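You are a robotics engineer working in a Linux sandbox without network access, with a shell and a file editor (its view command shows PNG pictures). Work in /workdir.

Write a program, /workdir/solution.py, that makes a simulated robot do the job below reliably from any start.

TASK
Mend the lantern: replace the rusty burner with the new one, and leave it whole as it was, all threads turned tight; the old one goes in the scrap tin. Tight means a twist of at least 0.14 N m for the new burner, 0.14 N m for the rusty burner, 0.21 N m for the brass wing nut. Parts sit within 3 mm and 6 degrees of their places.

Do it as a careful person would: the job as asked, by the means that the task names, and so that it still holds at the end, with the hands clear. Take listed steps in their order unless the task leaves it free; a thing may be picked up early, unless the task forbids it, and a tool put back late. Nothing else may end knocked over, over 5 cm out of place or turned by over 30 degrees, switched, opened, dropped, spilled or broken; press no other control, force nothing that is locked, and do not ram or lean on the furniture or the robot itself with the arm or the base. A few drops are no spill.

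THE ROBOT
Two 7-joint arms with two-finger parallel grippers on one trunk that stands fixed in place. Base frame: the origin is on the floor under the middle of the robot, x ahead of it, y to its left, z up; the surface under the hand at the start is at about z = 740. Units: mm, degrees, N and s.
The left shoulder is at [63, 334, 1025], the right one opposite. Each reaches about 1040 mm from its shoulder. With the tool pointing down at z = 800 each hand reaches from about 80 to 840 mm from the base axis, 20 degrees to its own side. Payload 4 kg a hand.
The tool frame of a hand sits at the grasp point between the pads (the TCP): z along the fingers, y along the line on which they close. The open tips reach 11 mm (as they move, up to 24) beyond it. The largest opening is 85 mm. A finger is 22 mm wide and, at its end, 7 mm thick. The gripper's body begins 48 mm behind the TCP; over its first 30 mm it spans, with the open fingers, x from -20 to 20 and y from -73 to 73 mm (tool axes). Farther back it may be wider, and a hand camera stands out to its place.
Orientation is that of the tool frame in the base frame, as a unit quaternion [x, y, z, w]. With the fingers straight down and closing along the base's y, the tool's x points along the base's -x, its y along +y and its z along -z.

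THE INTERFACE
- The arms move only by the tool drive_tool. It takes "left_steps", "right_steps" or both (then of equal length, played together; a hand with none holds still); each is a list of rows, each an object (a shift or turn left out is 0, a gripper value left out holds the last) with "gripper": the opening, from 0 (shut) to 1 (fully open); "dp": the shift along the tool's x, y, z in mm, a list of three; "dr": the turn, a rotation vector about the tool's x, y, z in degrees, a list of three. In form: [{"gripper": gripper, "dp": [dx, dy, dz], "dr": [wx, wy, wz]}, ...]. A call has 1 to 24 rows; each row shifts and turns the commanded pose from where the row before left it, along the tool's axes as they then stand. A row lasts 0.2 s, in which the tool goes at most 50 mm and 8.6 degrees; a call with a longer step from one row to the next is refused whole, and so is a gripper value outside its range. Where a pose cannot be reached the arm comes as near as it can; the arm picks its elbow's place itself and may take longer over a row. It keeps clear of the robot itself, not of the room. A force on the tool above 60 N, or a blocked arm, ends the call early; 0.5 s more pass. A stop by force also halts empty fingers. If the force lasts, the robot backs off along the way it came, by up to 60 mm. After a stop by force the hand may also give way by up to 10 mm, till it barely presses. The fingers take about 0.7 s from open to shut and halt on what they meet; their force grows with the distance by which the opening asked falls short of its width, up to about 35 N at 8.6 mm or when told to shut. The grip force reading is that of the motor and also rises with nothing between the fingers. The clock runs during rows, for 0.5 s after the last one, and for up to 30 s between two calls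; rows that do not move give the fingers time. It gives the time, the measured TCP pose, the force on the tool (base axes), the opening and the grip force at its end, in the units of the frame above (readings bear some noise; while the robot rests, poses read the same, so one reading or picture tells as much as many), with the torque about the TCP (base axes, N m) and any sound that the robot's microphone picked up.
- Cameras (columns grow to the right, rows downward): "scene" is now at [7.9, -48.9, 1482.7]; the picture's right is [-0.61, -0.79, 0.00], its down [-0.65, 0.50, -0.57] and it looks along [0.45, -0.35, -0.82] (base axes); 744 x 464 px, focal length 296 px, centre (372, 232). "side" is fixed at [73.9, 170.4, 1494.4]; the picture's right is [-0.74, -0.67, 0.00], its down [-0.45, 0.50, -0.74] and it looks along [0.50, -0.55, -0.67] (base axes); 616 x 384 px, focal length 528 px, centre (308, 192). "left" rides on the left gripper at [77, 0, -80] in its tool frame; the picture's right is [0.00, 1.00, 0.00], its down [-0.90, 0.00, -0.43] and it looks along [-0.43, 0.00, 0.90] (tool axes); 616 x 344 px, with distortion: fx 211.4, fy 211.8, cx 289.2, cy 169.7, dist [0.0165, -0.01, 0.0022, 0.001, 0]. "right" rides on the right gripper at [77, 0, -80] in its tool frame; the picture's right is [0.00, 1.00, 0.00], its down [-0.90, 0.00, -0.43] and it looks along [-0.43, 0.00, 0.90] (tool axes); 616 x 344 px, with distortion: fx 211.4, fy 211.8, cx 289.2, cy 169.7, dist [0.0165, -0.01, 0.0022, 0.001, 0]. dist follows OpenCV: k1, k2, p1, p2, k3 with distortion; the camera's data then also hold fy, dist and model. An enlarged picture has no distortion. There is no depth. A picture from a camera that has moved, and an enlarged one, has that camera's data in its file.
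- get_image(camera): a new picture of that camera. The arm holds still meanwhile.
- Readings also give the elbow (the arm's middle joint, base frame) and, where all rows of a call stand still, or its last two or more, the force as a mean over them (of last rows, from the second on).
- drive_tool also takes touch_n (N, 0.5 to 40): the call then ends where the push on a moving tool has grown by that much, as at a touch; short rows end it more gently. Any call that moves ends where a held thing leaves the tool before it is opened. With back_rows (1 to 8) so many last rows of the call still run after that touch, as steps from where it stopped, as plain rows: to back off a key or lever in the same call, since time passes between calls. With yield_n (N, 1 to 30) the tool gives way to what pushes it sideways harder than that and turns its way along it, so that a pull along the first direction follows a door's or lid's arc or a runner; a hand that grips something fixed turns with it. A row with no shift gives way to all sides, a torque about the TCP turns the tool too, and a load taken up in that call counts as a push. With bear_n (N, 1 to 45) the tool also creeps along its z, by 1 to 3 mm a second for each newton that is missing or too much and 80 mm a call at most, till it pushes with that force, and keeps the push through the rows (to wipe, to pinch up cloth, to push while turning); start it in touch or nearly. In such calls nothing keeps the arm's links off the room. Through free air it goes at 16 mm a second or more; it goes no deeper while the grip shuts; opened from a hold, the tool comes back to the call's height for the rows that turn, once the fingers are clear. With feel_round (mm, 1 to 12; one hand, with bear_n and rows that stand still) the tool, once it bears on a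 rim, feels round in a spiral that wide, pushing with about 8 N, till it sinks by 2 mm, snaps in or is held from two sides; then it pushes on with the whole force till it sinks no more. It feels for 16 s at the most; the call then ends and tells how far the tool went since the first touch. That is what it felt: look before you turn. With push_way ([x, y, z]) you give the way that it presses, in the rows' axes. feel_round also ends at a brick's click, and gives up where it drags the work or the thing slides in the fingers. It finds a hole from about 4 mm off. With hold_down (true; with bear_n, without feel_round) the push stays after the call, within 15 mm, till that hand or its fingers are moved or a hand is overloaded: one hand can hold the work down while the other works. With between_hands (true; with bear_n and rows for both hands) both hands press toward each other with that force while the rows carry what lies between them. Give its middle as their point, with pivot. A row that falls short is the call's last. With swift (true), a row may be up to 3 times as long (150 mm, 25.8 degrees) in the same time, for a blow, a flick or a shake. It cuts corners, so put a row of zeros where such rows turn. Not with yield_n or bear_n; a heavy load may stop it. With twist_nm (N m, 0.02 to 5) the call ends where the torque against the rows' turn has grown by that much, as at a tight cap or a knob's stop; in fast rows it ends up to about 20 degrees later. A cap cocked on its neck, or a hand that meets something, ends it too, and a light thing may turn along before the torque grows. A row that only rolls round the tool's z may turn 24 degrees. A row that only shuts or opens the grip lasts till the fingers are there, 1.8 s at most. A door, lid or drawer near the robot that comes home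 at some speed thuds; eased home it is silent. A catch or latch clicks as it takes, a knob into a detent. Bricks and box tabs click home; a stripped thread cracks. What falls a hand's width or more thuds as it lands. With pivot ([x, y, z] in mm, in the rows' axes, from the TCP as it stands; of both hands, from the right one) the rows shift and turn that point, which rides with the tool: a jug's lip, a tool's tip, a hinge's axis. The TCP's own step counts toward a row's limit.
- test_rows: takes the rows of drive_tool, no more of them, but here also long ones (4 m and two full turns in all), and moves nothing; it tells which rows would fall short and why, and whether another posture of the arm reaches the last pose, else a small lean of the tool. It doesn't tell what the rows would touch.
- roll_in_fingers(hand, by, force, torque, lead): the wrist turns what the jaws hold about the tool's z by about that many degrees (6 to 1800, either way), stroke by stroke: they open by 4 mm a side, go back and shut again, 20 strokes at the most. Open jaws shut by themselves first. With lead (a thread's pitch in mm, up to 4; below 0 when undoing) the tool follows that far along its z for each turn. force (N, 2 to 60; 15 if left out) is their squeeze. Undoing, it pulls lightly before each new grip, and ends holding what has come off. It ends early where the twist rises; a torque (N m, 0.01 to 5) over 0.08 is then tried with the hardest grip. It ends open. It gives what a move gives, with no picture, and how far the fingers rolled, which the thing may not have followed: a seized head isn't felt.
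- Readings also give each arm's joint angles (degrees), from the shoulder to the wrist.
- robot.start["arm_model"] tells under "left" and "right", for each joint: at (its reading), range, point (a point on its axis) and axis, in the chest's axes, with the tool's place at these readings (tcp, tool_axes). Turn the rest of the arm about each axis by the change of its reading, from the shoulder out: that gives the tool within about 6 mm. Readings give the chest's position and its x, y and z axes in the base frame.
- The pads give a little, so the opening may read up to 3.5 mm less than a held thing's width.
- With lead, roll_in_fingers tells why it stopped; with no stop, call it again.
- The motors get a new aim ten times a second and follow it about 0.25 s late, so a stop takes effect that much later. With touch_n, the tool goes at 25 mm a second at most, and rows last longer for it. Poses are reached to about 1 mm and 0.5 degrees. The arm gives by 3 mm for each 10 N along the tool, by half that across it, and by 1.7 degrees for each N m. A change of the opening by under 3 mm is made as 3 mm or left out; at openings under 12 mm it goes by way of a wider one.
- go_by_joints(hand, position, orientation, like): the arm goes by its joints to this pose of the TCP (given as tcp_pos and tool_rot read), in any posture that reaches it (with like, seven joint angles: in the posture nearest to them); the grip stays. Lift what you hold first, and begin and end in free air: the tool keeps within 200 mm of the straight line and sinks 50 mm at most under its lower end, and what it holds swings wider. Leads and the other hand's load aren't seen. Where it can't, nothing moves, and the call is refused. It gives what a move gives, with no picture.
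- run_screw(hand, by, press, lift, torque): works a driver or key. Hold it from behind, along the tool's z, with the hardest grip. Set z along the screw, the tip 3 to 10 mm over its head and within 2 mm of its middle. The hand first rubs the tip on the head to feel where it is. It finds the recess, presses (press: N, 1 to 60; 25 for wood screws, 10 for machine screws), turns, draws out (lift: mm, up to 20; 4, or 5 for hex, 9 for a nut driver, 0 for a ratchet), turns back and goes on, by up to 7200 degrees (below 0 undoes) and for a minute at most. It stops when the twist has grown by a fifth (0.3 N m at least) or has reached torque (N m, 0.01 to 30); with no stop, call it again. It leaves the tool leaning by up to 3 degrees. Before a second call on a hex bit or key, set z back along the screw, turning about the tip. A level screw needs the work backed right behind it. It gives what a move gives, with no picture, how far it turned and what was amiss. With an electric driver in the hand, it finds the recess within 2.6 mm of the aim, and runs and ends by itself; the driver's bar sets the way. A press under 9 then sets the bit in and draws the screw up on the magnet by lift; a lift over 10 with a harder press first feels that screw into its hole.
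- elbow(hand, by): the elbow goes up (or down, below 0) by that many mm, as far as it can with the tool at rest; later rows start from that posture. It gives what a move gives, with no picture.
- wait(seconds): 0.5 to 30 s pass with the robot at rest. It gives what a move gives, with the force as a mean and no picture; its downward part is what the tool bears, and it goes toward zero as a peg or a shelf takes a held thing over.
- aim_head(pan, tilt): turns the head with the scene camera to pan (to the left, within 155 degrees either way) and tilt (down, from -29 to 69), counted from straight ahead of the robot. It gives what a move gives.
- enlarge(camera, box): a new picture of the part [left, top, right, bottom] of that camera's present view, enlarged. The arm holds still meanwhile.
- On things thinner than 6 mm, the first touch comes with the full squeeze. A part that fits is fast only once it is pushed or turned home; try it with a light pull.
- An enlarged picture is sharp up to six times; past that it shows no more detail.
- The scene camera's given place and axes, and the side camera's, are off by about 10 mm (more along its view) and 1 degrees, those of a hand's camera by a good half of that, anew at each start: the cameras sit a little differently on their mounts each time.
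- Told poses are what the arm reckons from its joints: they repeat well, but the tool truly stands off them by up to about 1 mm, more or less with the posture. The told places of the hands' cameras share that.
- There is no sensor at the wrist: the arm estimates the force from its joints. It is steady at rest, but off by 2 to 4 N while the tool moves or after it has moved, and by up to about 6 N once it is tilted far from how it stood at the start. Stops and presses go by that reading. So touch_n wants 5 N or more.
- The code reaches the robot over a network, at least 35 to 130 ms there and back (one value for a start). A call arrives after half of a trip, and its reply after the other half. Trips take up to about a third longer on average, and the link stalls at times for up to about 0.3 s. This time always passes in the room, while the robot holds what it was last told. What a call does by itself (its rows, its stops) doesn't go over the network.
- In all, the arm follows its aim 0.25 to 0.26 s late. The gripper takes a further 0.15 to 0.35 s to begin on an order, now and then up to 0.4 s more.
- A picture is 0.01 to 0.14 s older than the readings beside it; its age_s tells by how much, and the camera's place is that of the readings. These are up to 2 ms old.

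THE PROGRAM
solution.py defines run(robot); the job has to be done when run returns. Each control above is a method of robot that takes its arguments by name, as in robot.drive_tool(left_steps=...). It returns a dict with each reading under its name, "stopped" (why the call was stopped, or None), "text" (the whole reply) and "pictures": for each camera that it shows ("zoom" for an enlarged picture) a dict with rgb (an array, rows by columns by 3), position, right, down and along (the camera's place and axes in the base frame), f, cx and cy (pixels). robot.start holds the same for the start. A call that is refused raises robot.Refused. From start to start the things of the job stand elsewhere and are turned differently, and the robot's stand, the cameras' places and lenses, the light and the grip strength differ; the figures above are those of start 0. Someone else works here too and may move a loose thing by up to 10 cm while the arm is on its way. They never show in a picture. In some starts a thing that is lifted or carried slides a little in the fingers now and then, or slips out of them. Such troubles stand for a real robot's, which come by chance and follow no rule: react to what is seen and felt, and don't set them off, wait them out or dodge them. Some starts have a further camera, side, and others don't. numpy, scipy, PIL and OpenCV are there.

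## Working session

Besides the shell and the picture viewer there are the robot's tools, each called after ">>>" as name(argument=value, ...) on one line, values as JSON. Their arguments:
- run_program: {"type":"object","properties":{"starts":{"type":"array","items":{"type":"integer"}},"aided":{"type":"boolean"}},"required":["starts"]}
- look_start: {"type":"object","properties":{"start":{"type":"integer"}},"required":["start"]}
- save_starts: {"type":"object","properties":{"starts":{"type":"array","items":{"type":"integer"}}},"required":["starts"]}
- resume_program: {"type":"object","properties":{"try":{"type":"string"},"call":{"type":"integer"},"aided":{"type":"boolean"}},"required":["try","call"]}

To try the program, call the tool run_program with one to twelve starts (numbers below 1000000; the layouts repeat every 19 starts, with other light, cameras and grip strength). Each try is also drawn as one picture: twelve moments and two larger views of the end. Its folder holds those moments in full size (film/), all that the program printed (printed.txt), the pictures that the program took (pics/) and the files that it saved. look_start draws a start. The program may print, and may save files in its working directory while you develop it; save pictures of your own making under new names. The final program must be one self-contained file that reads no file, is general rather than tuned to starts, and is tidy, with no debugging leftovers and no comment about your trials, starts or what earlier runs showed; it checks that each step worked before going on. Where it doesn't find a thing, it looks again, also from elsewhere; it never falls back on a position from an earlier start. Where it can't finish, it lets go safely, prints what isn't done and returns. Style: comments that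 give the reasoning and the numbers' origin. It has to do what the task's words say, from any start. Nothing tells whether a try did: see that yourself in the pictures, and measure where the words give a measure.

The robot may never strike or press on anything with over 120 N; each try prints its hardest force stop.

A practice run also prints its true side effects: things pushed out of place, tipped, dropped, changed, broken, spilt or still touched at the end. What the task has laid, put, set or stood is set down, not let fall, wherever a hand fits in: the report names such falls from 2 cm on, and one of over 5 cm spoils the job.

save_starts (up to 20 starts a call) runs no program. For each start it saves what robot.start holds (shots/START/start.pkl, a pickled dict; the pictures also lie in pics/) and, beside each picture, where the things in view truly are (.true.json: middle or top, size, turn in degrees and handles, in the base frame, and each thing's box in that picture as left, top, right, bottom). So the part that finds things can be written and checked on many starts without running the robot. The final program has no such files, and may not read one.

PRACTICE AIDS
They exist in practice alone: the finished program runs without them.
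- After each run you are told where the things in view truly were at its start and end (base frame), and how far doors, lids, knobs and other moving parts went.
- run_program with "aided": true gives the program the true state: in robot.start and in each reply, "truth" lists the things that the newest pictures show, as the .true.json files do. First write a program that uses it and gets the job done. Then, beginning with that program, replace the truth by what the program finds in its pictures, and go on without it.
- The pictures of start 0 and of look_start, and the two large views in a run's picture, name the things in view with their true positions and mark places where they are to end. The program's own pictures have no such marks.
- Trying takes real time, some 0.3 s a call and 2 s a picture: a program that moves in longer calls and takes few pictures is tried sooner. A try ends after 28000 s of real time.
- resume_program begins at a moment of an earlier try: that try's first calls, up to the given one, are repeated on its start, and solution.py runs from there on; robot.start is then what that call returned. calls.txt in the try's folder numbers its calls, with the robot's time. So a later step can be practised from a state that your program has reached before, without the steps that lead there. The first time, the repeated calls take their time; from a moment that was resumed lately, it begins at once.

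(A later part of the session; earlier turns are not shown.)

```bash
cd /workdir && sed -n 1,430p src/d_job.py
```

```text
# ---------------------------------------------------------------- carrying things about

WORK_PLACE = np.array([540.0, -140.0])   # both arms reach it with the elbows well bent
WORK_HEADING = -15.0                     # the posts' line there: the wrist's strokes stay in its range
HOLD_BEARING = 100.0                     # the left hand comes from its own side, between the posts
LEFT_TIP = frame((11, 0, 24))            # the corner of its shut fingers that presses, in its own axes
LEFT_REST = pointing_down((430, 260, 1080), HOLD_BEARING)
LOOKOUTS = [(480, -170), (450, -430), (430, 10), (600, -250)]       # each shows most of the bench
MARGIN = 15.0                            # kept round things in travel; the arm's lag cuts corners by less
IN, OUT = -1, 1                          # the ways a thread is turned, seen from above
TRIES = 6                                # for each step of the job
LEANS = (58, -38)                        # any farther, the gripper's box or its camera would near the bench


class Carrier(Scene):
    """The right hand's work on the bench: finding, picking up, travelling and setting down."""

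    def __init__(self, robot):
        super().__init__(robot)
        self.eye = Eye(self)
        self.work = WORK_PLACE

    def route(self, bends, goal, spin, step, body, obstacles):
        """Poses by way of the bends to above the goal, lifted no more than the things on the way ask for."""
        start = self.right.aim
        path = np.array([start[:2, 3], *bends, goal[:2, 3]])
        run = np.concatenate([[0], np.cumsum(np.linalg.norm(np.diff(path, axis=0), axis=1) + 1e-6)])
        count = max(math.ceil(run[-1] / step), len(line(start, goal, 1e9, spin)))
        lowest = min(start[2, 3], goal[2, 3])         # a load goes low, so that it can't fall far
        if not self.load and run[-1] > 30:            # an empty hand goes over any loose part, wherever it has been put
            lowest = max(start[2, 3], goal[2, 3], BENCH + 125)
        poses, needs = [], []
        for share in np.linspace(0, 1, count + 1):
            pose = blend(start, goal, share, spin)
            pose[:3, 3] = [*(np.interp(share * run[-1], run, path[:, i]) for i in (0, 1)), lowest]
            level, above = gaps(apply(pose, body), obstacles)
            poses.append(pose)
            needs.append(lowest + np.max(MARGIN - above[level < MARGIN], initial=0))
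        needs = np.array([max(needs[max(i - 1, 0):i + 2]) for i in range(len(needs))])
        needs[0], needs[-1] = max(needs[0], start[2, 3]), max(needs[-1], goal[2, 3])
        heights = np.minimum(np.maximum.accumulate(needs), np.maximum.accumulate(needs[::-1])[::-1])
        for pose, height in zip(poses, heights):
            pose[2, 3] = height
        return run[-1] * (1 + (heights.mean() - lowest) / 60) + 3 * (heights.max() - lowest), poses

    def travel(self, goal, opening=None):
        """Takes the right hand to a pose in free air, round or over what stands in the way."""
        hand = self.right
        if not self.load and abs(hand.read("joint angles")[4]) > 100:     # a lean has flipped the wrist over
            hand.rise_to(BENCH + 300)
            hand.unfold(pointing_down(hand.aim[:3, 3], hand.outward(hand.aim)))
        spin, step = hand.spin_to(goal), 25.0 if self.load else 40.0
        body, obstacles, ways = hand_points(max(opening or 0, hand.width)), self.obstacles(), [[]]
        if self.load:
            body = np.vstack([body, apply(self.in_hand, corners(self.load)[::3]) + (0, 0, self.sag - SLIDE / 2)])
        if self.load and apart(hand.aim, goal) > 40:
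            bends = [self.work + r * toward(WORK_HEADING + a) for r in (130, 220) for a in range(0, 360, 30)]
            ways += [[bend] for bend in bends if self.eye.room(bend) > 70]
        poses = min((self.route(way, goal, spin, step, body, obstacles) for way in ways), key=lambda r: r[0])[1]
        steps, last = [], hand.aim
        for pose in poses + [goal]:
            if not np.allclose(pose, last, atol=1e-3):
                steps += line(last, pose, step + 5, turn=8.4)
                last = pose
        swings = min(tilt_of(hand.aim), tilt_of(goal)) < 150 or (spin > 40 and not self.load)   # the elbow, outward
        high = [i + 1 for i, pose in enumerate(steps) if self.load and pose[2, 3] > goal[2, 3] + 25]
        halts = range(3, len(steps), 3) if swings else high[-1:]  # before a load comes down, the grip is checked
        for first, last in zip([0, *halts], [*halts, None]):
            if hand.play(steps[first:last] or [None], opening):
                raise Trouble("the hand was stopped on its way")
            if swings:
                hand.lift_elbow()
        hand.arrive(goal)

    def strain(self, tool, opening, but=None):
        """How poor a low pose is for the right hand: infinite out of reach, large close to things.

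        Nothing is known of the room beside the robot, so the arm had better point ahead, over the bench.
        """
        if not (self.right.reaches(tool) and self.right.reaches(shifted(tool, dz=55))):
            return math.inf
        points = apply(tool, hand_points(opening))
        clear = self.leeway(points, but)
        unknown = np.mean((self.eye.room(points) < 10) & (points[:, 2] < BENCH + 250))
        aside = max(0, -self.right.outward(tool) - 30)
        return 20 * max(0, 18 - clear) + 300 * unknown + 10 * aside + abs(wrap(heading_of(tool) - WORK_HEADING)) / 6

    def grip_on(self, name, pose, bearing, lean=0.0):
        """The tool's pose for a part standing at `pose`; a leaning hand turns about the pads' lower end."""
        part = PARTS[name]
        pad = tip_depth(part.width) - 4
        point = pose[:3, 3] + UP * (part.grip - pad + abs(lean) / 12)
        return pointing_down(point, bearing, lean) @ frame((0, 0, -pad))

    def above(self, name, tool):
        """The pose over a grip, with the tips 10 mm clear of the part's top."""
        part = PARTS[name]
        return shifted(tool, dz=max(0, part.height - part.grip + tip_depth(part.opening) + 10))

    def choose_grip(self, name, pose, goal=None):
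        """Bearing and lean for taking a part off the bench. The hand leans out only to reach far things."""
        part = PARTS[name]
        turns = (0, 180) if part.shape in ("nut", "hood") else range(0, 360, 15)

        def cost(choice):
            tool = self.grip_on(name, pose, *choice)
            then = 0 if goal is None else self.strain(goal @ between(pose, tool), part.opening, name)
            return self.strain(tool, part.opening + 8, name) + then + 6 * abs(choice[1])

        best = min(((heading_of(pose) + turn, lean) for turn in turns for lean in (0, 8, -8, 16, -16, 25, -25)),
                   key=cost)
        if cost(best) == math.inf:
            raise Trouble(f"the {part.label} is out of reach")
        return best

    # ------------------------------------------------------------ the left hand steps aside

    def ease_off(self):
        """The press has taken the commanded pose 20 mm or so below the tool: up till it is gone, and a little more."""
        hand = self.left
        for _ in range(8):
            if hand.read("wrist_force")[2] < 7:
                break
            hand.rise(7, 4)
        hand.rise(5, 5)
        hand.aim = hand.pose

    def release_hold(self):
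        hand = self.left
        if self.hold is not None:
            self.right.rise_to(BENCH + 240)
            self.ease_off()
            hand.move(shifted(hand.aim, *(100 * toward(HOLD_BEARING)), 100), 20)
            hand.move(LEFT_REST)
            hand.lift_elbow()
            self.hold = None

    # ------------------------------------------------------------ finding

    def look_round(self, place, height=1100.0, solids=()):
        """Four pictures from over a place, a quarter turn of the wrist apart."""
        hand = self.right
        out = np.subtract(place, hand.shoulder[:2])
        place = hand.shoulder[:2] + out * min(1, 615 / length(out))
        first = 135 if hand.read("joint angles")[6] > 0 else -135
        views = []
        for i in range(4):
            point = place + (-1) ** i * 25 * toward(azimuth(out) + 90)
            self.travel(pointing_down((*point, height), azimuth(out) + first * (1 - 2 * i / 3)), 85)
            views.append(self.eye.look(solids, 25))
        hand.lift_elbow()
        return views

    def sightings(self, name):
        """Places where a lost thing shows, first close by and then from elsewhere, each with how it rests there.

        The rest is None for a patch of its colour in no known pose, which may lean or lie on something. Of a small
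        part only the likeliest patch is visited: the next ones are other people's things, whose height isn't known.
        """
        hand, small = self.right, PARTS[name].shape in FALLS
        hand.rise_to(BENCH + 200)
        self.travel(pointing_down(hand.aim[:3, 3], heading_of(hand.aim)), 85)
        for lookout in (None, *LOOKOUTS):
            views = self.look_round(lookout) if lookout else [self.eye.look()]
            if lookout and small:         # if the tin has been moved, its rust would pass for a burner
                self.at["tin"] = next(self.eye.candidates(views, "tin"), self.at["tin"])
            for place in self.eye.candidates(views, name):
                if small and not (self.eye.lone(place) and (lookout or apart(place, views[0].tool) < 250)):
                    continue
                with contextlib.suppress(Trouble):    # a patch that can't be reached is passed over
                    if place[2, 3] <= BENCH + TIN_FLOOR:
                        self.travel(self.viewpoint(name, place))
                        yield from self.eye.at_rest(name, place)
                if small:
                    if lookout and self.eye.room(place[:2, 3]) > 15:
                        yield place, None
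                    break
            if name == "rusty":           # in the tin only its outline tells
                floor = shifted(self.at["tin"], dz=TIN_FLOOR)
                self.travel(self.viewpoint(name, floor))
                yield from self.eye.at_rest(name, *(floor @ frame((x, y, 0)) for x in (-30, 0, 30) for y in (-15, 15)))
            self.release_hold()           # the left hand may hide it, and is in the way of what follows

    def viewpoint(self, name, place):
        """Over a place, with the open hand and what it looks at clear of all that is known."""
        over = shifted(self.above(name, self.grip_on(name, place, *self.choose_grip(name, place))), dz=20)
        while self.leeway(apply(over, np.vstack([hand_points(85), (0, 0, 20 + PARTS[name].height)]))) < 8:
            over = shifted(over, dz=10)
        return over

    def search(self, name):
        """Finds a thing that isn't where it was believed to be, and sees to it that it stands free."""
        heading = heading_of(self.at.get(name, np.eye(4)))
        self.forget(name)
        for _ in range(8):
            for place, rest in self.sightings(name):
                if rest == STANDING and self.stands_free(name, place):
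                    self.at[name] = facing(place, heading)
                    return
                if self.tend(name, place, rest):
                    break
            else:
                raise Stuck(f"the {PARTS[name].label} is not to be found")
        raise Stuck(f"the {PARTS[name].label} can't be stood up")

    def stands_free(self, name, pose):
        if name in ("lantern", "tin"):
            return True
        grip = self.grip_on(name, pose, *self.choose_grip(name, pose))
        return self.leeway(apply(grip, hand_points(PARTS[name].opening + 8))) > 3

    def confirm(self, name):
        """Measures the thing under the hand. Tells whether it was there; if not, it has now been found elsewhere."""
        if self.eye.on_bench(name):
            return True
        self.search(name)
        return False

    # ------------------------------------------------------------ picking up and setting down

    def close_on(self, name, tool):
        """From above a part: down round it and shut. Tells whether the grip reads as it should."""
        hand, part = self.right, PARTS[name]
        hand.move(self.above(name, tool), 15)
        hand.trim()
        blocked = hand.play(line(self.above(name, tool), tool, 5), touch_n=10)
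        if not blocked and abs(hand.shut() - part.width) < 2.5:
            return True
        hand.open(part.opening)
        hand.move(self.above(name, tool), 10)
        return False

    def take(self, name, pose):
        """Notes that the part at `pose` is now in the fingers, which have drawn it to their middle."""
        tool = self.right.pose
        if name != "lantern":             # its y is counted along the fingers' line
            pose = spun(pose, heading_of(tool) - heading_of(pose))
        self.forget(name)
        self.load, self.in_hand = name, between(tool, pose)
        self.in_hand[1, 3] -= apply(self.in_hand, (0, 0, PARTS[name].pads))[1]
        self.right.holding = self.right.width

    def let_go(self, opening):
        self.load = None
        self.right.open(opening)

    def pick_up(self, name, goal=None):
        """Lifts a part off the bench. The last look is from just above it, since it may be moved meanwhile."""
        part = PARTS[name]
        self.right.lift_elbow()
        for _ in range(6):
            before = self.at[name]
            bearing, lean = self.choose_grip(name, before, goal)
            self.travel(self.above(name, self.grip_on(name, before, bearing, lean)), part.opening + 8)
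            if not self.confirm(name):
                continue
            pose = self.at[name]
            turned = wrap(heading_of(pose) - heading_of(before), 180) if part.shape in ("nut", "hood") else 0
            if abs(turned) < 15 and self.close_on(name, self.grip_on(name, pose, bearing + turned, lean)):
                self.take(name, pose)
                self.right.rise(SLIDE + 4, 5)
                return pose
        raise Trouble(f"could not grip the {part.label}")

    def spots_for(self, name, spacing):
        """Places on the bench, and how poor each is: the open hand wants room all round, and the arm easy reach."""
        need = 95 if name == "hood" else 65
        things = np.vstack([self.obstacles(), (*self.work, 90, 0)])
        spots = np.array([(x, y, 0) for x in range(300, 660, spacing) for y in range(-720, 60, spacing)], float)
        free = np.minimum(gaps(spots, things)[0].min(axis=1) - 12, self.eye.room(spots))
        ahead, aside = (spots[:, :2] - self.right.shoulder[:2]).T
        reach = np.hypot(ahead, aside)
        far = (reach < 290) | (reach > 620) | (-aside > 0.6 * ahead) | (spots[:, 1] > self.work[1] + 95)
        return spots[:, :2], 20 * np.maximum(0, need - free) + 1000 * far

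    def heading_for(self, goal):
        """The goal for the load, turned as suits the hand best."""
        opening = PARTS[self.load].opening + 8
        return min((spun(goal, turn) for turn in range(0, 360, 15)),
                   key=lambda pose: self.strain(pose @ np.linalg.inv(self.in_hand), opening))

    def set_down(self, goal):
        """Carries the load to `goal`, lowers it till it touches, lets go and sees that it stands there."""
        hand, name = self.right, self.load
        self.travel(shifted(goal @ np.linalg.inv(self.in_hand), dz=self.sag + 4))
        doubt = 5 if name != "lantern" and self.sag == SLIDE and self.eye.in_hand() else self.sag + 4
        tool = goal @ np.linalg.inv(self.in_hand)
        hand.move(shifted(tool, dz=doubt + 1), 3)
        if not hand.move(shifted(tool, dz=-8), 2, touch_n=6) or hand.pose[2, 3] > tool[2, 3] + doubt:
            hand.move(shifted(tool, dz=self.sag + 9), 5)
            self.eye.shun(goal[:2, 3])
            raise Trouble(f"the {PARTS[name].label} does not come to rest")
        self.at[name] = upright(self.pose_of(name)[:2, 3], heading_of(self.pose_of(name)), goal[2, 3])
        self.let_go(PARTS[name].opening + 4)
        hand.move(self.above(name, hand.aim), 15)
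        self.confirm(name)

    def park(self):
        spots, costs = self.spots_for(self.load, 10)
        spot = spots[np.argmin(costs + np.linalg.norm(spots - self.work - PARTS[self.load].spot, axis=1))]
        self.set_down(self.heading_for(upright(spot, WORK_HEADING)))

    # ------------------------------------------------------------ toppled parts

    def pinch(self, name, place, rest, turn=90, lean=LEANS[0]):
        """The tool's pose for a lying part, with the pads' lowest edge or corner right under the pinched point."""
        fall = FALLS[PARTS[name].shape]
        point = apply(place @ lying(name, *rest), (0, 0, fall.pinch)) if turn % 180 == 90 else place[:3, 3] + 10 * UP
        point[2] = max(point[2] - 14, BENCH + 0.5)
        return pointing_down(point, heading_of(place) + turn, lean) @ frame((11 * (lean > 0), 0, -tip_depth(fall.width)))

    def lay_down(self):
        """Lowers the load, however it is held, straight down till it touches, and lets go."""
        hand = self.right
        if hand.holding:
            hand.rise(BENCH - 5 - apply(hand.aim, hand_points(hand.width))[:, 2].min(), 2, touch_n=6)
        self.let_go(hand.width + 16)

    def tend(self, name, place, rest):
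        """One go at a part that doesn't stand free. Tells whether it may now lie differently."""
        self.release_hold()
        with contextlib.suppress(Trouble):
            if rest not in (None, STANDING) and (self.press_wings(name, place, rest) or self.turn_over(name, place, rest)):
                return True
            return self.fetch(name, place, measured=bool(rest))
        return True

    def fetch(self, name, place, measured):
        """Grips a part any way it comes and lays it on free bench. Tells whether there was something to grip."""
        hand, part = self.right, PARTS[name]
        if not measured:                  # looks from four sides cancel the error that its unknown height makes
            seen = self.eye.candidates(self.look_round(place[:2, 3], 1000), name)
            place = next((pose for pose in seen if apart(pose, place) < 40), None)
            if place is None:
                return False
        opening = min(85, 2 * part.radius + 24)

        def way_in(bearing, lean):
            tool = pointing_down(place[:3, 3], bearing, lean)
            return [tool @ frame((0, 0, -tip_depth(opening) - back)) for back in (140, 100, 70, 40, 15, 0)]

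        def cost(way):                    # the fingers should meet nothing else as they shut
            return sum(self.strain(tool, opening) for tool in way) + self.strain(way[-2], 10) + 12 * (180 - tilt_of(way[0]))

        over, *_, tool = min((way_in(bearing, lean) for bearing in range(0, 360, 15) for lean in (0, 15, -15, 30, -30)), key=cost)
        self.travel(over, opening)
        hand.move(tool, 4, touch_n=6)
        hand.move(hand.aim @ frame((0, 0, tip_depth(opening) - tip_depth(part.width) - 1)), 4)   # the tips swing forward
        if hand.shut() < 6:               # no part is that thin, but a stud or the tin's wall is
            hand.open(opening)
            hand.move(over, 15)
            return False
        self.load, self.in_hand, hand.holding = name, frame((0, 0, part.height / 2 + 10), (180, 0, 0)), hand.width
        try:
            hand.move(over, 8)
            spots, costs = self.spots_for(name, 30)
            spot = spots[np.argmin(costs + np.linalg.norm(spots - place[:2, 3], axis=1) / 3)]
            self.travel(min((pointing_down((*spot, BENCH + part.height + 45), bearing) for bearing in range(0, 360, 30)),
                            key=lambda goal: self.strain(shifted(goal, dz=-part.height), opening)))
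        finally:
            self.lay_down()
        return True

    def press_wings(self, name, place, rest):
        """A nut on its side has one wing in the air and would flip in a pinch. The shut tips press both wings down,
        along the arc on which they swing about the barrel's edge. Tells whether that was done."""
        ways = [[place @ pointing_down((0, y, z + tip_depth(0)), turn) for y, z in ((-9, 25), (-9, 12), (-16, 4))]
                for turn in (0, 180)]
        over, high, low = min(ways, key=lambda way: self.strain(way[-1], 0))
        if name not in NUTS or not rest[1] or self.strain(low, 0) > 200:
            return False
        self.travel(over, 0)
        self.right.play(line(over, high, 3) + line(high, low, 1.5), touch_n=8)
        return True

    def turn_over(self, name, place, rest):
        """Tips a lying part back by about a quarter turn, from one lean of the hand to the other.

        Let go near upright, it settles on its foot; one that was upside down comes to lie on its side. Where the
        leaning hand has no room, the part is only moved, as it lies, to where there is. Tells whether either was done.
        """
        hand, part = self.right, PARTS[name]
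        opening, lift = FALLS[part.shape].width + 16, part.radius + 10

        def effort(tool):                 # a steep lean is easy only in the arm's own plane
            return self.strain(tool, opening) + abs(hand.wrist_angle(tool)) * (180 - tilt_of(tool)) / 25

        if rest[0] == 180:                # upside down it is alike from the other side, or from all sides
            across = hand.outward(place) - 90
            place = spun(place, across - heading_of(place)) if part.round else facing(place, across)
        ways = [(90, LEANS[0])] + [(turn, 0) for turn in range(-90, 270, 30 if part.radius < 20 else 180)]
        turn, lean = min(ways, key=lambda way: effort(self.pinch(name, place, rest, *way))
                         + 150 * (not way[1]) + abs(wrap(way[0] - 90, 180)) + abs(wrap(way[0] - 90)) / 3)
        tool = self.pinch(name, place, rest, turn, lean)
        if not hand.reaches(tool) or self.leeway(apply(tool, hand_points(opening))) < 4:
            return False
        self.travel(shifted(tool, dz=2 * lift), opening)
        place = self.eye.fit(name, posed(SHAPES[part.shape], lying(name, *rest)), [place], (1.5, 1.5, 0, 0, 0, 2), least=0.25)
        if place is None:
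            raise Trouble(f"the {part.label} has rolled on")
        tool = self.pinch(name, place, rest, turn, lean)
        hand.play(line(shifted(tool, dz=2 * lift), tool, 4), touch_n=8)
        if not 2 < hand.shut() < (FALLS[part.shape].width + 2 if turn % 180 == 90 else opening):    # or it has caught more
            hand.open(opening)
            raise Trouble(f"no grip on the lying {part.label}")
        self.load, self.in_hand, hand.holding = name, between(hand.pose, place @ lying(name, *rest)), hand.width
        if lean:
            rest = (max(0, rest[0] - LEANS[0] + LEANS[1]), rest[1])
        held, next_pinch = lying(name, *rest) @ np.linalg.inv(self.in_hand), between(place, self.pinch(name, place, rest))
        spots, costs = self.spots_for(name, 30)
        goals = [(upright(spot, heading), cost) for spot, cost in zip(spots, costs) if cost < costs.min() + 500
                 for heading in range(0, 360, 15)]
        try:
            hand.rise(lift, 5)
            goal = min(goals, key=lambda goal: goal[1] + apart(goal[0], place) / 10 + effort(goal[0] @ held)
                       + (rest[0] > 45 and min(effort(goal[0] @ next_pinch), 150 if lean else 1000)))[0]
            self.travel(shifted(goal @ held, dz=lift))
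        finally:
            self.lay_down()
        return True


# ---------------------------------------------------------------- the job

class Job(Carrier):
    def __init__(self, robot):
        super().__init__(robot)
        self.home = None                  # where the lantern stood
```

```bash
cd /workdir && sed -n 431,850p src/d_job.py
```

```text
        self.engaged = {name: PARTS[name].thread.run for name in (*NUTS, "rusty")}     # degrees screwed in

    # ------------------------------------------------------------ getting ready

    def survey(self):
        """Finds the lantern, sets the camera right by it, and then finds the rest."""
        self.left.unfold(LEFT_REST)
        spot = pointing_down((*LOOKOUTS[0], 1100), 0)
        self.right.unfold(spun(spot, self.right.outward(spot) + math.copysign(135, self.right.read("joint angles")[6])))
        for lookout in LOOKOUTS:
            views = self.look_round(lookout)
            self.eye.map_bench(views)
            if any(self.calibrate_on(pose) for pose in self.eye.candidates(views, "lantern")):
                break
        else:
            raise Stuck("the lantern is not to be found")
        for name in ("tin", "new"):
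            self.at[name] = next(self.eye.candidates(views, name), None)
            if self.at[name] is None:
                self.forget(name)
                self.search(name)
        self.eye.map_bench(views)
        self.choose_work_place()

    def calibrate_on(self, pose):
        self.at["lantern"] = facing(pose, WORK_HEADING)
        if self.eye.calibrate(self.look_round(pose[:2, 3], 1000, posed(self.shape_of("lantern"), pose))):
            return True
        self.forget("lantern")
        return False

    def choose_work_place(self):
        """Free bench for the tank and, to its left, for the low camera of the hand that holds it."""
        tin = placed(outline("tin"), self.at["tin"])

        def cost(place):
            points = np.array([(*(place + r * toward(HOLD_BEARING)), 0) for r in (0, 100, 160, 220)])
            free = np.minimum(gaps(points, tin)[0].min(axis=1), self.eye.room(points))
            return length(place - WORK_PLACE) + 10 * np.maximum(0, (115, 50, 50, 50) - free).sum()

        self.work = min((WORK_PLACE + (x, y) for x in range(-80, 41, 10) for y in range(-120, 121, 10)), key=cost)

    def carry_lantern(self, goal):
        """Moves the whole lantern by its cap, just over the bench."""
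        def there():
            return apart(self.at["lantern"], goal) < 8 and abs(wrap(self.posts - heading_of(goal))) < 4

        if not there():
            stood = self.pick_up("lantern", goal)
            self.home = stood if self.home is None else self.home
            self.set_down(goal)
        if not there():
            raise Trouble("the lantern does not get to its place")

    # ------------------------------------------------------------ the left hand

    def press_pose(self, radius):
        """The shut left fingers on the tank's top, which is flat enough up to 50 mm from its middle.

        They lean in at 30 degrees with the camera underneath, which leaves the room between the posts to the
        right hand.
        """
        tip = np.append(self.at["lantern"][:2, 3] + radius * toward(HOLD_BEARING), BENCH + np.interp(radius, [20, 50], [41.5, 37.5]))
        return pointing_down(tip, HOLD_BEARING, -60) @ np.linalg.inv(LEFT_TIP)

    def hold_down(self, radius):
        """Presses on the tank, so that the threads can't turn the lantern. The right hand's camera is over it."""
        hand = self.left
        if self.hold is None:
            outside = shifted(self.press_pose(radius), *(80 * toward(HOLD_BEARING)), 70)
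            hand.move(shifted(outside, dz=110), opening=0)
            hand.lift_elbow()
            hand.move(outside, 25)
            hand.arrive(outside)
            self.hold = hand.pose
        else:
            self.ease_off()
        self.measure_lantern()
        press = self.press_pose(radius)
        hand.move(shifted(press, dz=9), 20)
        touched = hand.move(shifted(press, dz=-8), 2, touch_n=6)
        self.hold = hand.pose
        if not touched or abs(hand.pose[2, 3] - press[2, 3]) > 6:
            self.release_hold()
            raise Trouble("the left hand does not find the tank's top")
        how = dict(bear_n=32, hold_down=True, push_way=(-UP @ press[:3, :3]).round(3).tolist())
        idle = np.array(hand.read("wrist_force"))
        hand.play([None] * 5, **how)
        for _ in range(2):                # the arm gives unevenly and would shove the tank sideways: ease that off
            drag = (hand.read("wrist_force") - idle)[:2]
            if length(drag) > 4:
                hand.play([shifted(hand.aim, *(0.35 * drag)), None, None], **how)

    def keep_hold(self, thread):
        """Holds the lantern down, anew if the push has faded or the tips aren't where a thread wants them."""
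        radius = apart(self.left.pose @ LEFT_TIP, self.at["lantern"])
        if self.hold is None or self.left.read("wrist_force")[2] < 18 or (thread and abs(radius - thread.hold) > 2.5):
            self.hold_down((thread or BURNER).hold)
            self.measure_lantern()

    # ------------------------------------------------------------ threads

    def stroke_back(self, name, angle):
        """Lets go, swings the wrist back and grips again, nearer to where the part has drawn the hand."""
        hand, part = self.right, PARTS[name]
        lift = part.thread.lift if angle else 0
        high = shifted(hand.aim, *(hand.pose - hand.aim)[:2, 3] / 2)
        high[2, 3] = self.seat_of(name)[2, 3] + part.thread.level(self.engaged[name]) + part.grip + lift
        swing = hand.rolls(high, angle)
        steps = [None, *swing, None, *line(swing[-1], shifted(swing[-1], dz=-lift), 12)] if lift else swing
        hand.holding = 0.0
        hand.play([part.opening, high, *steps, None, 0.0])
        if abs(hand.width - part.width) > 2.5:
            raise Trouble(f"lost the grip on the {part.label}")

    def bearing_on(self, name):
        """The hand's bearing, counted from the posts' line."""
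        thread = PARTS[name].thread
        middle = (thread.low + thread.high) / 2
        return middle + wrap(heading_of(self.right.aim) - self.posts - middle)

    def turn(self, name, angle, pace, **options):
        """Turns the gripped part, following its thread's lead. Returns why it stopped."""
        hand, thread = self.right, PARTS[name].thread
        before, engaged = self.bearing_on(name), self.engaged[name]
        stopped = hand.roll(angle, thread.level(engaged - angle) - thread.level(engaged), pace, **options)
        self.engaged[name] -= self.bearing_on(name) - before
        if self.left.read("wrist_force")[2] < 15:
            raise Trouble("the lantern has slipped from under the left hand")
        return stopped

    def stroke(self, name, way, pace, **options):
        """Turns the part IN or OUT as far as the wrist may, after swinging back if it is there already."""
        thread = PARTS[name].thread
        start, end = (thread.low, thread.high)[::way]
        if (end - self.bearing_on(name)) * way < 20:
            self.stroke_back(name, start - end)
        return self.turn(name, end - self.bearing_on(name), pace, **options)

    def comes_free(self):
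        """A light pull: a thread that still holds stops it within 3 mm."""
        hand = self.right
        start = hand.aim
        if hand.rise(8, 2, touch_n=8):
            hand.move(start, 3)
            return False
        return True

    def unscrew(self, name):
        """Turns the gripped part off its thread. The first stroke, against the tight thread, is a slow one."""
        hand, part = self.right, PARTS[name]
        free, pace = self.engaged[name] < 200 and self.comes_free(), 12
        while not free and self.engaged[name] < 200:  # a thread that has barely caught can't be turned back
            if self.stroke(name, IN, pace, twist_nm=0.4):
                break
        while not free:
            if self.engaged[name] < -1400:
                raise Trouble(f"the {part.label} does not come off")
            self.stroke(name, OUT, pace)
            free, pace = self.engaged[name] < 100 and self.comes_free(), 23
        self.take(name, upright(hand.pose[:2, 3], 0, hand.pose[2, 3] - part.grip))
        hand.rise(part.hover - 7, 5)
        hand.lift_elbow()

    def screw_home(self, name):
        """Turns the held part, which rests on its thread's mouth, till it is tight.

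        A stroke ends where the twist has grown by 0.4 N m, about twice what is asked. Some of that is the arm's own
        friction, so a last 14 degrees follow; the twist that goes away as the fingers open is then the thread's.
        """
        hand, part = self.right, PARTS[name]
        thread, last_pull = part.thread, -math.inf
        self.load, self.fitted[name], self.engaged[name] = None, frame(part.seat), 0.0
        hand.holding = 0.0
        while self.engaged[name] < thread.run + 900:
            if not self.stroke(name, IN, 23 if self.engaged[name] < thread.run - 300 else 10, twist_nm=0.4):
                continue
            again = self.engaged[name] - last_pull < 25
            if self.bearing_on(name) < thread.low + 12 and not thread.lift:
                self.stroke_back(name, 60)
            self.turn(name, -14, 5)
            last_pull, twist = self.engaged[name], hand.read("wrist_torque")[2]
            hand.open(part.opening)
            if again or abs(twist - hand.read("wrist_torque")[2]) > 0.25:
                if self.engaged[name] < 0.87 * thread.run:
                    raise Trouble(f"the {part.label} binds before it is home")
                return
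            self.stroke_back(name, 0)
        self.engaged[name] = 0.0
        raise Trouble(f"the {part.label} does not get tight")

    # ------------------------------------------------------------ parts on the lantern

    def clear_of(self, name):
        """Lifts the open fingers off a part on the lantern; between the posts they first turn well clear of those."""
        hand = self.right
        if PARTS[name].thread is BURNER and length(between(self.seat_of(name), hand.aim)[:3, 3]) < 60:
            hand.roll(-35 - self.bearing_on(name))
        hand.move(self.above(name, hand.aim), 12)

    def measure_lantern(self):
        if not self.eye.on_bench("lantern") and not self.eye.on_bench("lantern", rough=True):
            self.release_hold()
            self.search("lantern")
            raise Trouble("the lantern has been moved")

    def hover(self, name):
        """Goes above a part's seat. From along the posts' line, the near post would hide the middle."""
        part = PARTS[name]
        self.right.lift_elbow()
        self.travel(self.above(name, self.grip_on(name, self.seat_of(name), self.posts - 32 * part.round)), part.opening)

    def go_over(self, name):
        self.hover(name)
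        self.measure_lantern()
        self.keep_hold(PARTS[name].thread)

    def take_off(self, name):
        hand, part = self.right, PARTS[name]
        self.go_over(name)
        if not self.eye.on_lantern(name):
            raise Trouble(f"the {part.label} is not on its seat")
        pose, bearing = self.pose_of(name), heading_of(hand.aim)
        if part.thread:
            pose[2, 3] = self.seat_of(name)[2, 3] + part.thread.level(self.engaged[name])
        if not part.round:
            bearing = heading_of(facing(pose, self.posts + 60 * (name in NUTS)))
        tool = self.grip_on(name, pose, bearing)
        if abs(hand.spin_to(tool)) > 8:
            hand.roll(hand.spin_to(tool))
        if not self.close_on(name, tool):
            raise Trouble(f"no grip on the {part.label}")
        if part.thread:
            self.unscrew(name)
        else:
            self.take(name, pose)
            if name == "globe":
                self.shed_cup()
            hand.move(shifted(tool, dz=part.hover + 6), 4)

    def shed_cup(self):
        """The cup tends to cling to the globe; wagging it against the burner, which it rings, strips it off."""
        base = self.right.aim
        for _ in range(4):
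            self.right.play([shifted(base, dz=z) @ frame((0, y, 0)) for y, z in
                             ((0, 3), (6, 3), (6, 5), (-6, 5), (-6, 7), (6, 7), (6, 9), (0, 9))])
            if not self.eye.cup_rises(7):
                return
        self.right.move(base, 3)
        self.fitted["globe"] = frame(PARTS["globe"].seat)
        self.let_go(PARTS["globe"].opening)
        raise Trouble("the cup clings to the globe")

    def tool_for(self, seat):
        """The tool's pose that has the load on this seat. A thread starts at the high end of the wrist's stroke."""
        part = PARTS[self.load]
        bearing = self.posts + (part.thread.high if part.thread else -32 * part.round)
        if not part.round and not part.thread:
            return facing(seat, bearing) @ np.linalg.inv(self.in_hand)
        return spun(seat, bearing - heading_of(seat @ np.linalg.inv(self.in_hand))) @ np.linalg.inv(self.in_hand)

    def held_true(self):
        """Whether the load sits in the fingers as a straight grip leaves it. Only so does it go between the posts."""
        part = PARTS[self.load]
        return 180 - tilt_of(self.in_hand) < (3 if part.thread else 7) and abs(self.in_hand[2, 3] - part.grip) < 4 \
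            and abs(self.right.width - part.width) < 2.5

    def put_on(self):
        """Lowers the load onto its seat, or onto its thread's mouth. The height at the touch tells whether it went in."""
        hand, name = self.right, self.load
        part = PARTS[name]
        mouth = part.thread.level(0) if part.thread else 0
        if not self.held_true():
            raise Trouble(f"the {part.label} is held askew")
        self.travel(shifted(self.tool_for(self.seat_of(name)), dz=part.hover + 10))
        for attempt in range(3):
            if not (self.eye.in_hand() and self.held_true()):
                raise Trouble(f"the {part.label} has shifted in the fingers")
            tool = self.tool_for(self.eye.seat(name))
            hand.move(shifted(tool, dz=part.hover), 3)
            hand.trim()
            hand.play(line(shifted(tool, dz=part.hover), shifted(tool, dz=mouth - 5), 2), touch_n=6)
            if hand.pose[2, 3] - tool[2, 3] - mouth > 2.3 and (attempt or name in NUTS):
                hand.play([None] * 3, bear_n=8, feel_round=3)
            if abs(hand.pose[2, 3] - tool[2, 3] - mouth) < 2.3:
                return
            hand.rise(2)                  # takes the push off
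            if part.thread and not self.comes_free():         # it had slid in the fingers, and its thread has caught
                self.engaged[name] = 0.0
                self.stroke_back(name, 0)
                return
            hand.move(shifted(hand.aim, dz=tool[2, 3] + part.hover + 10 - hand.aim[2, 3]), 4)
        raise Trouble(f"the {part.label} does not go on")

    def refit(self):
        name = self.load
        part = PARTS[name]
        self.put_on()
        if part.thread:
            self.screw_home(name)
        else:
            self.fitted[name] = frame(part.seat)
            self.let_go(part.opening)
        self.clear_of(name)
        self.measure_lantern()
        if not self.eye.on_lantern(name) or length(self.fitted[name][:3, 3] - part.seat) > 2.5:
            raise Trouble(f"the {part.label} does not sit in its place")

    def scrap(self):
        """Sets the load down in the middle of the tin, after a look at the tin from just over its rim."""
        for _ in range(3):
            goal = self.heading_for(shifted(self.at["tin"], dz=TIN_FLOOR))
            self.travel(shifted(goal @ np.linalg.inv(self.in_hand), dz=50))
            if self.eye.on_bench("tin"):
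                goal[:2, 3] = self.at["tin"][:2, 3]
                self.set_down(goal)
                return
            self.at["tin"] = next(self.eye.candidates([self.eye.look()], "tin"), self.at["tin"])
        self.park()
        self.search("tin")
        raise Trouble("the scrap tin was not in its place")

    # ------------------------------------------------------------ the whole job

    def put_down(self):
        if self.load == "lantern":
            self.set_down(upright(self.pose_of("lantern")[:2, 3], heading_of(self.pose_of("lantern"))))
        else:
            self.park()

    def recover(self, name):
        """After a mishap: frees the hand and finds out where the part is."""
        hand = self.right
        over_seat = self.load not in (None, "lantern") and not hand.holding and apart(hand.pose, self.seat_of(name)) < 70
        if hand.holding:
            self.put_down()
        elif self.load == "lantern":      # it was only just over the bench
            self.at[name] = upright(self.pose_of(name)[:2, 3], heading_of(self.pose_of(name)))
        self.let_go(max(PARTS[name].opening, hand.width))
        self.clear_of(name)
        if name in self.fitted:
            self.go_over(name)
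            if self.eye.on_lantern(name):
                return
        elif over_seat:                   # it may have fallen onto its seat
            self.hover(name)
            if self.eye.on_lantern(name):
                self.engaged[name] = 0.0
                return
        if name == "lantern" or name not in self.at:
            self.search(name)

    def persist(self, name, step):
        """Does a step with a part. After a mishap it starts over from where the part then is."""
        for attempt in range(TRIES):
            try:
                if attempt:
                    self.recover(name)
                return step()
            except Trouble:
                if attempt == TRIES - 1:
                    raise

    def move_part(self, name, deliver):
        if name in self.fitted:
            self.take_off(name)
        else:
            if deliver == self.refit:
                self.go_over(name)
            self.pick_up(name)
        deliver()

    def draw_near(self):
        self.carry_lantern(upright(self.work, WORK_HEADING))

    def put_back(self):
        self.release_hold()
        if self.home is not None:
            self.carry_lantern(self.home)

    def steps(self):
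        """The new burner is parked first: that clears the place of work and brings it within easy reach."""
        def each(names, wording, deliver):
            return [(wording.format(PARTS[name].label), name, functools.partial(self.move_part, name, deliver))
                    for name in names]

        return [*each(["new"], "put the {} ready", self.park),
                ("draw the lantern near", "lantern", self.draw_near),
                *each([*NUTS, "hood", "globe", "cup"], "take the {} off", self.park),
                *each(["rusty"], "put the {} in the scrap tin", self.scrap),
                *each(["new", "cup", "globe", "hood", *NUTS], "fit the {}", self.refit),
                ("put the lantern back", "lantern", self.put_back)]

    def stand_clear(self):
        """Sets down whatever is held and lifts both hands away, as far as that can be done."""
        hand = self.right
        with contextlib.suppress(Stuck):
            if hand.holding:
                self.put_down()
        with contextlib.suppress(Stuck):
            self.lay_down()
        with contextlib.suppress(Stuck):
            hand.rise_to(BENCH + 270)
            self.release_hold()


def run(robot):
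    job = Job(robot)
    to_do = job.steps()
    try:
        job.survey()
        while to_do:
            job.persist(*to_do[0][1:])
            to_do.pop(0)
        print("The lantern is whole again with the new burner in it, and the rusty one is in the scrap tin.")
    except Stuck as cause:
        print(f"Stopped: {cause}. Not done: {'; '.join(step[0] for step in to_do)}.")
    job.stand_clear()
```

```bash
cd /workdir && cat src/a_geometry.py src/b_hand.py src/c_1shapes.py
```

```text
import contextlib
import copy
import functools
import math
from dataclasses import dataclass

import cv2
import numpy as np
from scipy import ndimage
from scipy.spatial.transform import Rotation

BENCH = 740.0                 # height of the bench top, from the robot's description
UP = np.array([0.0, 0.0, 1.0])


class Stuck(Exception):
    """The job can't go on; the message says why."""


class Trouble(Stuck):
    """A step did not work, but may at another try."""


# ---------------------------------------------------------------- poses (4 x 4 matrices; mm, degrees)

def frame(origin=(0, 0, 0), turn=(0, 0, 0)):
    """A pose from a position and a rotation vector."""
    pose = np.eye(4)
    pose[:3, :3] = Rotation.from_rotvec(turn, degrees=True).as_matrix()
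    pose[:3, 3] = origin
    return pose


def upright(xy, heading=0.0, z=BENCH):
    return frame((xy[0], xy[1], z), (0, 0, heading))


def pointing_down(point, bearing, lean=0.0):
    """A tool pose. The camera stands toward `bearing`; `lean` swings the tips toward the camera's side."""
    return frame(point, (0, 0, bearing)) @ frame(turn=(180, 0, 0)) @ frame(turn=(0, lean, 0))


def shifted(pose, dx=0.0, dy=0.0, dz=0.0):
    return frame((dx, dy, dz)) @ pose


def spun(pose, angle):
    """The pose turned about the vertical through its own origin."""
    turned = frame(turn=(0, 0, angle)) @ pose
    turned[:3, 3] = pose[:3, 3]
    return turned


def apply(pose, points):
    return np.asarray(points, float) @ pose[:3, :3].T + pose[:3, 3]


def between(a, b):
    """Pose b in the axes of pose a."""
    return np.linalg.solve(a, b)


def turn_of(pose):
    return Rotation.from_matrix(pose[:3, :3]).as_rotvec(degrees=True)


def azimuth(vector):
    return math.degrees(math.atan2(vector[1], vector[0]))


def heading_of(pose):
    return azimuth(pose[:3, 0])


def tilt_of(pose):
    return math.degrees(math.acos(np.clip(pose[2, 2], -1, 1)))


def toward(angle):
    return np.array([math.cos(math.radians(angle)), math.sin(math.radians(angle))])


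def wrap(angle, period=360.0):
    return (angle + period / 2) % period - period / 2


def facing(pose, heading):
    """The pose, or the same turned by half a turn, whichever is nearer to this heading."""
    return spun(pose, 180 * round((heading - heading_of(pose)) / 180))


def length(vector):
    return float(np.linalg.norm(vector))


def apart(a, b):
    """Level distance between the origins of two poses."""
    return length(a[:2, 3] - b[:2, 3])


def blend(a, b, share, spin=0.0):
    """The pose `share` of the way from a to b; `spin` says which way round the vertical it goes."""
    rest = turn_of(between(a, spun(b, -spin)))
    pose = spun(a @ frame(turn=share * rest), share * spin)
    pose[:3, 3] = a[:3, 3] + share * (b[:3, 3] - a[:3, 3])
    return pose


def line(a, b, step=40.0, spin=0.0, turn=8.2):
    """Poses from a (left out) to b, close enough for one row each (the limits: 50 mm, 8.6 degrees)."""
    angle = abs(spin) + length(turn_of(between(a, spun(b, -spin))))
    count = max(1, math.ceil(max(length(b[:3, 3] - a[:3, 3]) / step, angle / turn) - 1e-6))
    return [blend(a, b, (i + 1) / count, spin) for i in range(count)]


# ---------------------------------------------------------------- the arms

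class Link:
    """The robot, with its newest readings kept."""

    def __init__(self, robot):
        self.robot = robot
        self.last = robot.start

    def call(self, name, **arguments):
        try:
            reply = getattr(self.robot, name)(**arguments)
        except self.robot.Refused as refusal:
            raise Trouble(f"{name} was refused ({refusal})") from refusal
        if "right_tcp_pos" in reply:
            self.last = reply
        return reply


def tip_depth(opening):
    """How far the finger tips reach beyond the TCP: they swing forward as they close."""
    return float(np.interp(opening, [21, 42, 59, 85], [23.7, 22, 19, 11]))


def hand_points(opening):
    """Points on the outside of the gripper, in the tool's axes, for keeping it clear of things."""
    half, tip = opening / 2, tip_depth(opening)
    finger = [(11, half, tip), (11, half + 7, tip), (11, half + 13, tip - 7), (11, half + 13, tip - 22),
              (13, half + 22, tip - 36), (14, half + 31, tip - 50), (14, 0.6 * half + 45, tip - 72),
              (14, 0.3 * half + 57, -76)]
    points = [(x * sx, y * sy, z) for x, y, z in finger for sx in (-1, 0, 1) for sy in (-1, 1)]
    points += [(x, y, -48) for x in (-20, 0, 20) for y in (-20, 0, 20)]                  # palm
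    points += [(x, y, -85) for x in (-54, -42, -30, 48, 64, 82, 99) for y in (-16, 0, 16)]  # box and camera
    points += [(*(r * toward(a)), z) for r, z in ((45, -110), (50, -155), (55, -200), (60, -250), (70, -310))
               for a in range(0, 360, 30)]                                               # wrist
    return np.array(points, float)


class Hand:
    """One arm. Rows count from the pose last commanded, so that pose is kept here as `aim`."""

    WRIST = 309.5             # from the TCP back to the wrist's middle, by the arm model
    REACH = (270.0, 712.0)    # shoulder to wrist: the links are 420 and 314 long, with the elbow not quite straight

    def __init__(self, link, side):
        self.link, self.side = link, side
        self.sense = 1 if side == "right" else -1    # the way the last joint counts, seen from above
        start = link.robot.start
        self.shoulder = np.add(start["chest position"], start["arm_model"][side]["point"][1]) \
            if "arm_model" in start else np.array([60.0, -330.0 * self.sense, 1025.0])
        self.aim = self.pose
        self.holding = 0.0    # the grip's width while it carries something

    def read(self, name):
        return self.link.last[f"{self.side}_{name}"]

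    @property
    def pose(self):
        return frame(self.read("tcp_pos"), Rotation.from_quat(self.read("tool_rot")).as_rotvec(degrees=True))

    @property
    def width(self):
        return self.read("width")

    def outward(self, pose):
        """The direction from the shoulder to the wrist."""
        return azimuth(pose[:3, 3] - self.WRIST * pose[:3, 2] - self.shoulder)

    def wrist_angle(self, pose):
        """The last joint's angle with the elbow up: 0 when the camera stands away from the shoulder."""
        return wrap(heading_of(pose) - self.outward(pose))

    def reaches(self, pose):
        """The last joint ends at 175 degrees, and the elbow's drift takes up to 25 of them; the one before ends at 117."""
        arm = pose[:3, 3] - self.WRIST * pose[:3, 2] - self.shoulder
        stretch = length(arm)
        if not self.REACH[0] < stretch < self.REACH[1]:
            return False
        dip = math.acos((stretch ** 2 + 314 ** 2 - 420 ** 2) / (2 * stretch * 314)) - math.asin(arm[2] / stretch)
        forearm = np.append(math.cos(dip) * toward(azimuth(arm)), -math.sin(dip))
        return abs(self.wrist_angle(pose)) <= 150 and forearm @ pose[:3, 2] > math.cos(math.radians(112))

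    def spin_to(self, goal):
        """The turn about the vertical to the goal's bearing that keeps the last joint off its end stop."""
        joint = self.sense * self.read("joint angles")[6]
        now = joint + wrap(self.wrist_angle(self.aim) - joint)
        return self.wrist_angle(goal) - now + wrap(self.outward(goal) - self.outward(self.aim))

    def play(self, steps, opening=None, **options):
        """Runs steps of a row each: a pose, an opening in mm, or None to stand still. Returns why it stopped."""
        for first in range(0, len(steps), 24):
            rows, aims = [], [self.aim]
            for step in steps[first:first + 24]:
                if step is None:
                    rows.append({})
                elif np.isscalar(step):
                    rows.append({"gripper": min(step / 85, 1)})
                else:                                # rounded as the robot rounds them, so that `aim` stays true
                    change = between(aims[-1], step)
                    shift, turn = change[:3, 3].round(1), turn_of(change).round(2)
                    rows.append({"dp": shift.tolist(), "dr": turn.tolist()})
                    aims.append(aims[-1] @ frame(shift, turn))
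            if opening is not None and first == 0:
                rows[0]["gripper"] = min(opening / 85, 1)
            stopped = self.link.call("drive_tool", **{f"{self.side}_steps": rows}, **options)["stopped"]
            self.aim = self.reached(aims) if stopped else aims[-1]
            if "bear_n" in options:
                self.aim = self.pose
            if self.holding and (self.width < 1.5 or "left the tool" in str(stopped)):
                self.holding = 0.0
                raise Trouble("the part slipped out of the fingers")
            if self.holding and abs(self.width - self.holding) > 2.5:
                self.holding = self.width
                raise Trouble("the part has slid a long way in the fingers")
            if stopped:
                return stopped
        return None

    def reached(self, aims):
        """After a stop the commanded pose lies on the planned path, where the tool got to."""
        pose = self.pose

        def miss(aim):
            change = between(aim, pose)
            return math.hypot(length(change[:3, 3]), 2 * length(turn_of(change)))

        path = [blend(a, b, share) for a, b in zip(aims, aims[1:]) for share in np.linspace(0, 1, 13)]
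        best = min(path, key=miss, default=aims[0])
        return best if miss(best) < 3.5 else pose

    def move(self, goal, step=40.0, spin=0.0, **options):
        return self.play(line(self.aim, goal, step, spin), **options)

    def rise(self, height, step=20.0, **options):
        return self.move(shifted(self.aim, dz=height), step, **options)

    def rise_to(self, height):
        if self.aim[2, 3] < height:
            self.rise(height - self.aim[2, 3], 25)

    def arrive(self, goal):
        """Ends a move through free air: makes up for any drift between `aim` and the tool."""
        for _ in range(3):
            change = between(goal, self.pose)
            if length(change[:3, 3]) < 2 and length(turn_of(change)) < 0.8:
                break
            self.aim = self.pose
            self.move(goal, 15)
        if length(between(goal, self.pose)[:3, 3]) > 6:
            raise Trouble(f"the {self.side} hand does not get to its place")
        self.trim()

    def trim(self):
        """In free air: draws `aim` to the tool. Poses scatter by about 1 mm, so less than that counts by half."""
        off = (self.pose - self.aim)[:2, 3]
        self.aim = shifted(self.aim, *(off if length(off) > 1 else off / 2))

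    @staticmethod
    def rolls(start, angle, rise=0.0, turn=23.0):
        """Steps of a roll, anticlockwise from above; a row that only rolls may turn 24 degrees."""
        count = max(1, math.ceil(abs(angle) / turn))
        return [start @ frame((0, 0, -rise * i / count), (0, 0, -angle * i / count)) for i in range(1, count + 1)]

    def roll(self, angle, rise=0.0, turn=23.0, **options):
        return self.play(self.rolls(self.aim, angle, rise, turn), **options)

    def open(self, opening):
        self.holding = 0.0
        self.play([opening])

    def shut(self):
        self.play([0.0])
        return self.width

    def unfold(self, goal):
        """Goes to a pose in the plain posture, elbow up. From some others the first joint runs into its stop."""
        like = [self.sense * self.outward(goal), 20, 0, 80, 0, 80, self.sense * self.wrist_angle(goal)]
        self.link.call("go_by_joints", hand=self.side, position=goal[:3, 3].tolist(), like=like,
                       orientation=Rotation.from_matrix(goal[:3, :3]).as_quat().tolist())
        self.aim = goal
        self.arrive(goal)

    def lift_elbow(self):
        """Rolling makes the elbow wander sideways and down, toward the other arm or the bench."""
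        self.link.call("elbow", hand=self.side, by=200)


# ---------------------------------------------------------------- shapes, as the camera sees them

class Solid:
    """A closed surface from a grid of points that wraps round both ways, kept as faces and as edges."""

    def __init__(self, grid, colour):
        self.grid, self.colour = grid, colour
        below, beside = np.roll(grid, -1, 0), np.roll(grid, -1, 1)
        across = np.roll(below, -1, 1)
        normals = np.cross(across - grid, below - beside)
        normals *= np.sign(np.sum(normals * grid)) / (np.linalg.norm(normals, axis=2, keepdims=True) + 1e-12)
        self.faces = np.stack([grid, beside, across, grid, across, below], 2).reshape(-1, 3, 3)
        self.normals = np.repeat(normals.reshape(-1, 3), 2, 0)
        self.edges = np.stack([grid, beside, grid, below], 2).reshape(-1, 2, 3)
        self.sides = np.stack([normals, np.roll(normals, 1, 0), normals, np.roll(normals, 1, 1)], 2).reshape(-1, 2, 3)
        self.sharp = np.sum(self.sides[:, 0] * self.sides[:, 1], axis=1) < math.cos(math.radians(40))

    def moved(self, pose):
        solid = copy.copy(self)
        solid.grid, solid.faces, solid.edges = (apply(pose, points) for points in (self.grid, self.faces, self.edges))
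        solid.normals, solid.sides = (vectors @ pose[:3, :3].T for vectors in (self.normals, self.sides))
        return solid


def lathe(colour, *profile, sides=32):
    """A turned part from a closed outline of (radius, height) pairs."""
    rings = [[(*(max(r, 0.01) * toward(360 * i / sides)), z) for i in range(sides)] for r, z in profile]
    return Solid(np.array(rings), colour)


def slab(colour, corners, thickness):
    """A plate with these corners, lying on its z = 0."""
    corners = np.array(corners, float)
    middle = corners.mean(axis=0) + 0.001 * (corners - corners.mean(axis=0))
    rings = zip((middle, corners, corners, middle), (0, 0, thickness, thickness))
    return Solid(np.array([np.column_stack([ring, np.full(len(ring), z)]) for ring, z in rings]), colour)


def oblong(half_x, half_y):
    return [(half_x, half_y), (-half_x, half_y), (-half_x, -half_y), (half_x, -half_y)]


def posed(solids, pose):
    return [solid.moved(pose) for solid in solids]


def both_ends(*solids):
    return [solid.moved(frame(turn=(0, 0, turn))) for solid in solids for turn in (0, 180)]


def burner(metal, wick):
    return [lathe(metal, (0, 0), (17.1, 0), (17.1, 14.1), (10.9, 15.4), (10.9, 25.4), (5, 33.7), (0, 33.7)),
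            lathe(wick, (0, 33), (3.5, 33), (3.5, 37), (0, 37), sides=16)]


# The outlines were measured in close pictures of the parts, to about 0.2 mm.
AT_POST = frame((60, 0, 0))
POST = lathe("blue", (0, 28), (5.9, 28), (5.9, 140), (7.5, 140), (7.5, 143.7), (0, 143.7), sides=24)
STUD = lathe("steel", (0, 143), (2.55, 143), (2.55, 157), (1.55, 159), (0, 159), sides=16)
HOLE = lathe("hole", (0, 9.5), (2.95, 9.5), (2.95, 9.7), (0, 9.7), sides=16)
RING = lathe("steel", *((11.7, 0) + 2.05 * toward(a) for a in range(0, 360, 36)), sides=24)
GLOBE = [(23, 0), (23, 10), (28, 29), (28, 46), (20.4, 68), (20.4, 81.9)]
WING = slab("brass", [(7, 2), (14.1, 9), (15.1, 14.3), (13.2, 19.3), (8.6, 18.7), (5.5, 9)], 3.1)
SHAPES = {
    "lantern": [lathe("blue", (0, 0), (72, 0), (72, 5.2), (68.5, 5.2), (68.5, 24.4), (50, 37), (20, 41), (0, 41), sides=64),
                lathe("steel", (0, 41), (9, 41), (9, 52), (0, 52)),
                *both_ends(POST.moved(AT_POST), STUD.moved(AT_POST))],
    "hood": [lathe("blue", (0, 0), (24.5, 0), (24.5, 8), (31.1, 8), (31.1, 9.7), (15.6, 24.9), (15.6, 39.6), (19.1, 39.6), (0, 46)),
             slab("blue", oblong(72.2, 12.05), 1.6).moved(frame((0, 0, 8))),
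             *both_ends(HOLE.moved(AT_POST)), RING.moved(frame((0, 0, 59.2), (90, 0, 0)))],
    "globe": [lathe("glass", *GLOBE, *((r - 0.05, z) for r, z in GLOBE[::-1]))],       # its inner wall doesn't show
    "cup": [lathe("steel", (12, 0), (26.6, 0), (27, 9), (27.4, 12), (24.6, 12), (24.5, 1.8), (12, 1.8))],
    "burner": burner("brass", "steel"),
    "rusty": burner("rust", "dark"),
    "nut": [lathe("brass", (2.7, 0), (7.05, 0), (7.05, 8.7), (2.7, 8.7)),
            *both_ends(WING.moved(frame((0, 1.55, 0), (90, 0, 0))))],
    "tin": [Solid(np.array([[(x, y, z) for x, y in oblong(65 - inset, 50 - inset)]
                            for inset, z in ((0, 0), (0, 35), (3, 35), (3, 4))], float), "red"),
            slab("red", oblong(62, 47), 4)],
}
```

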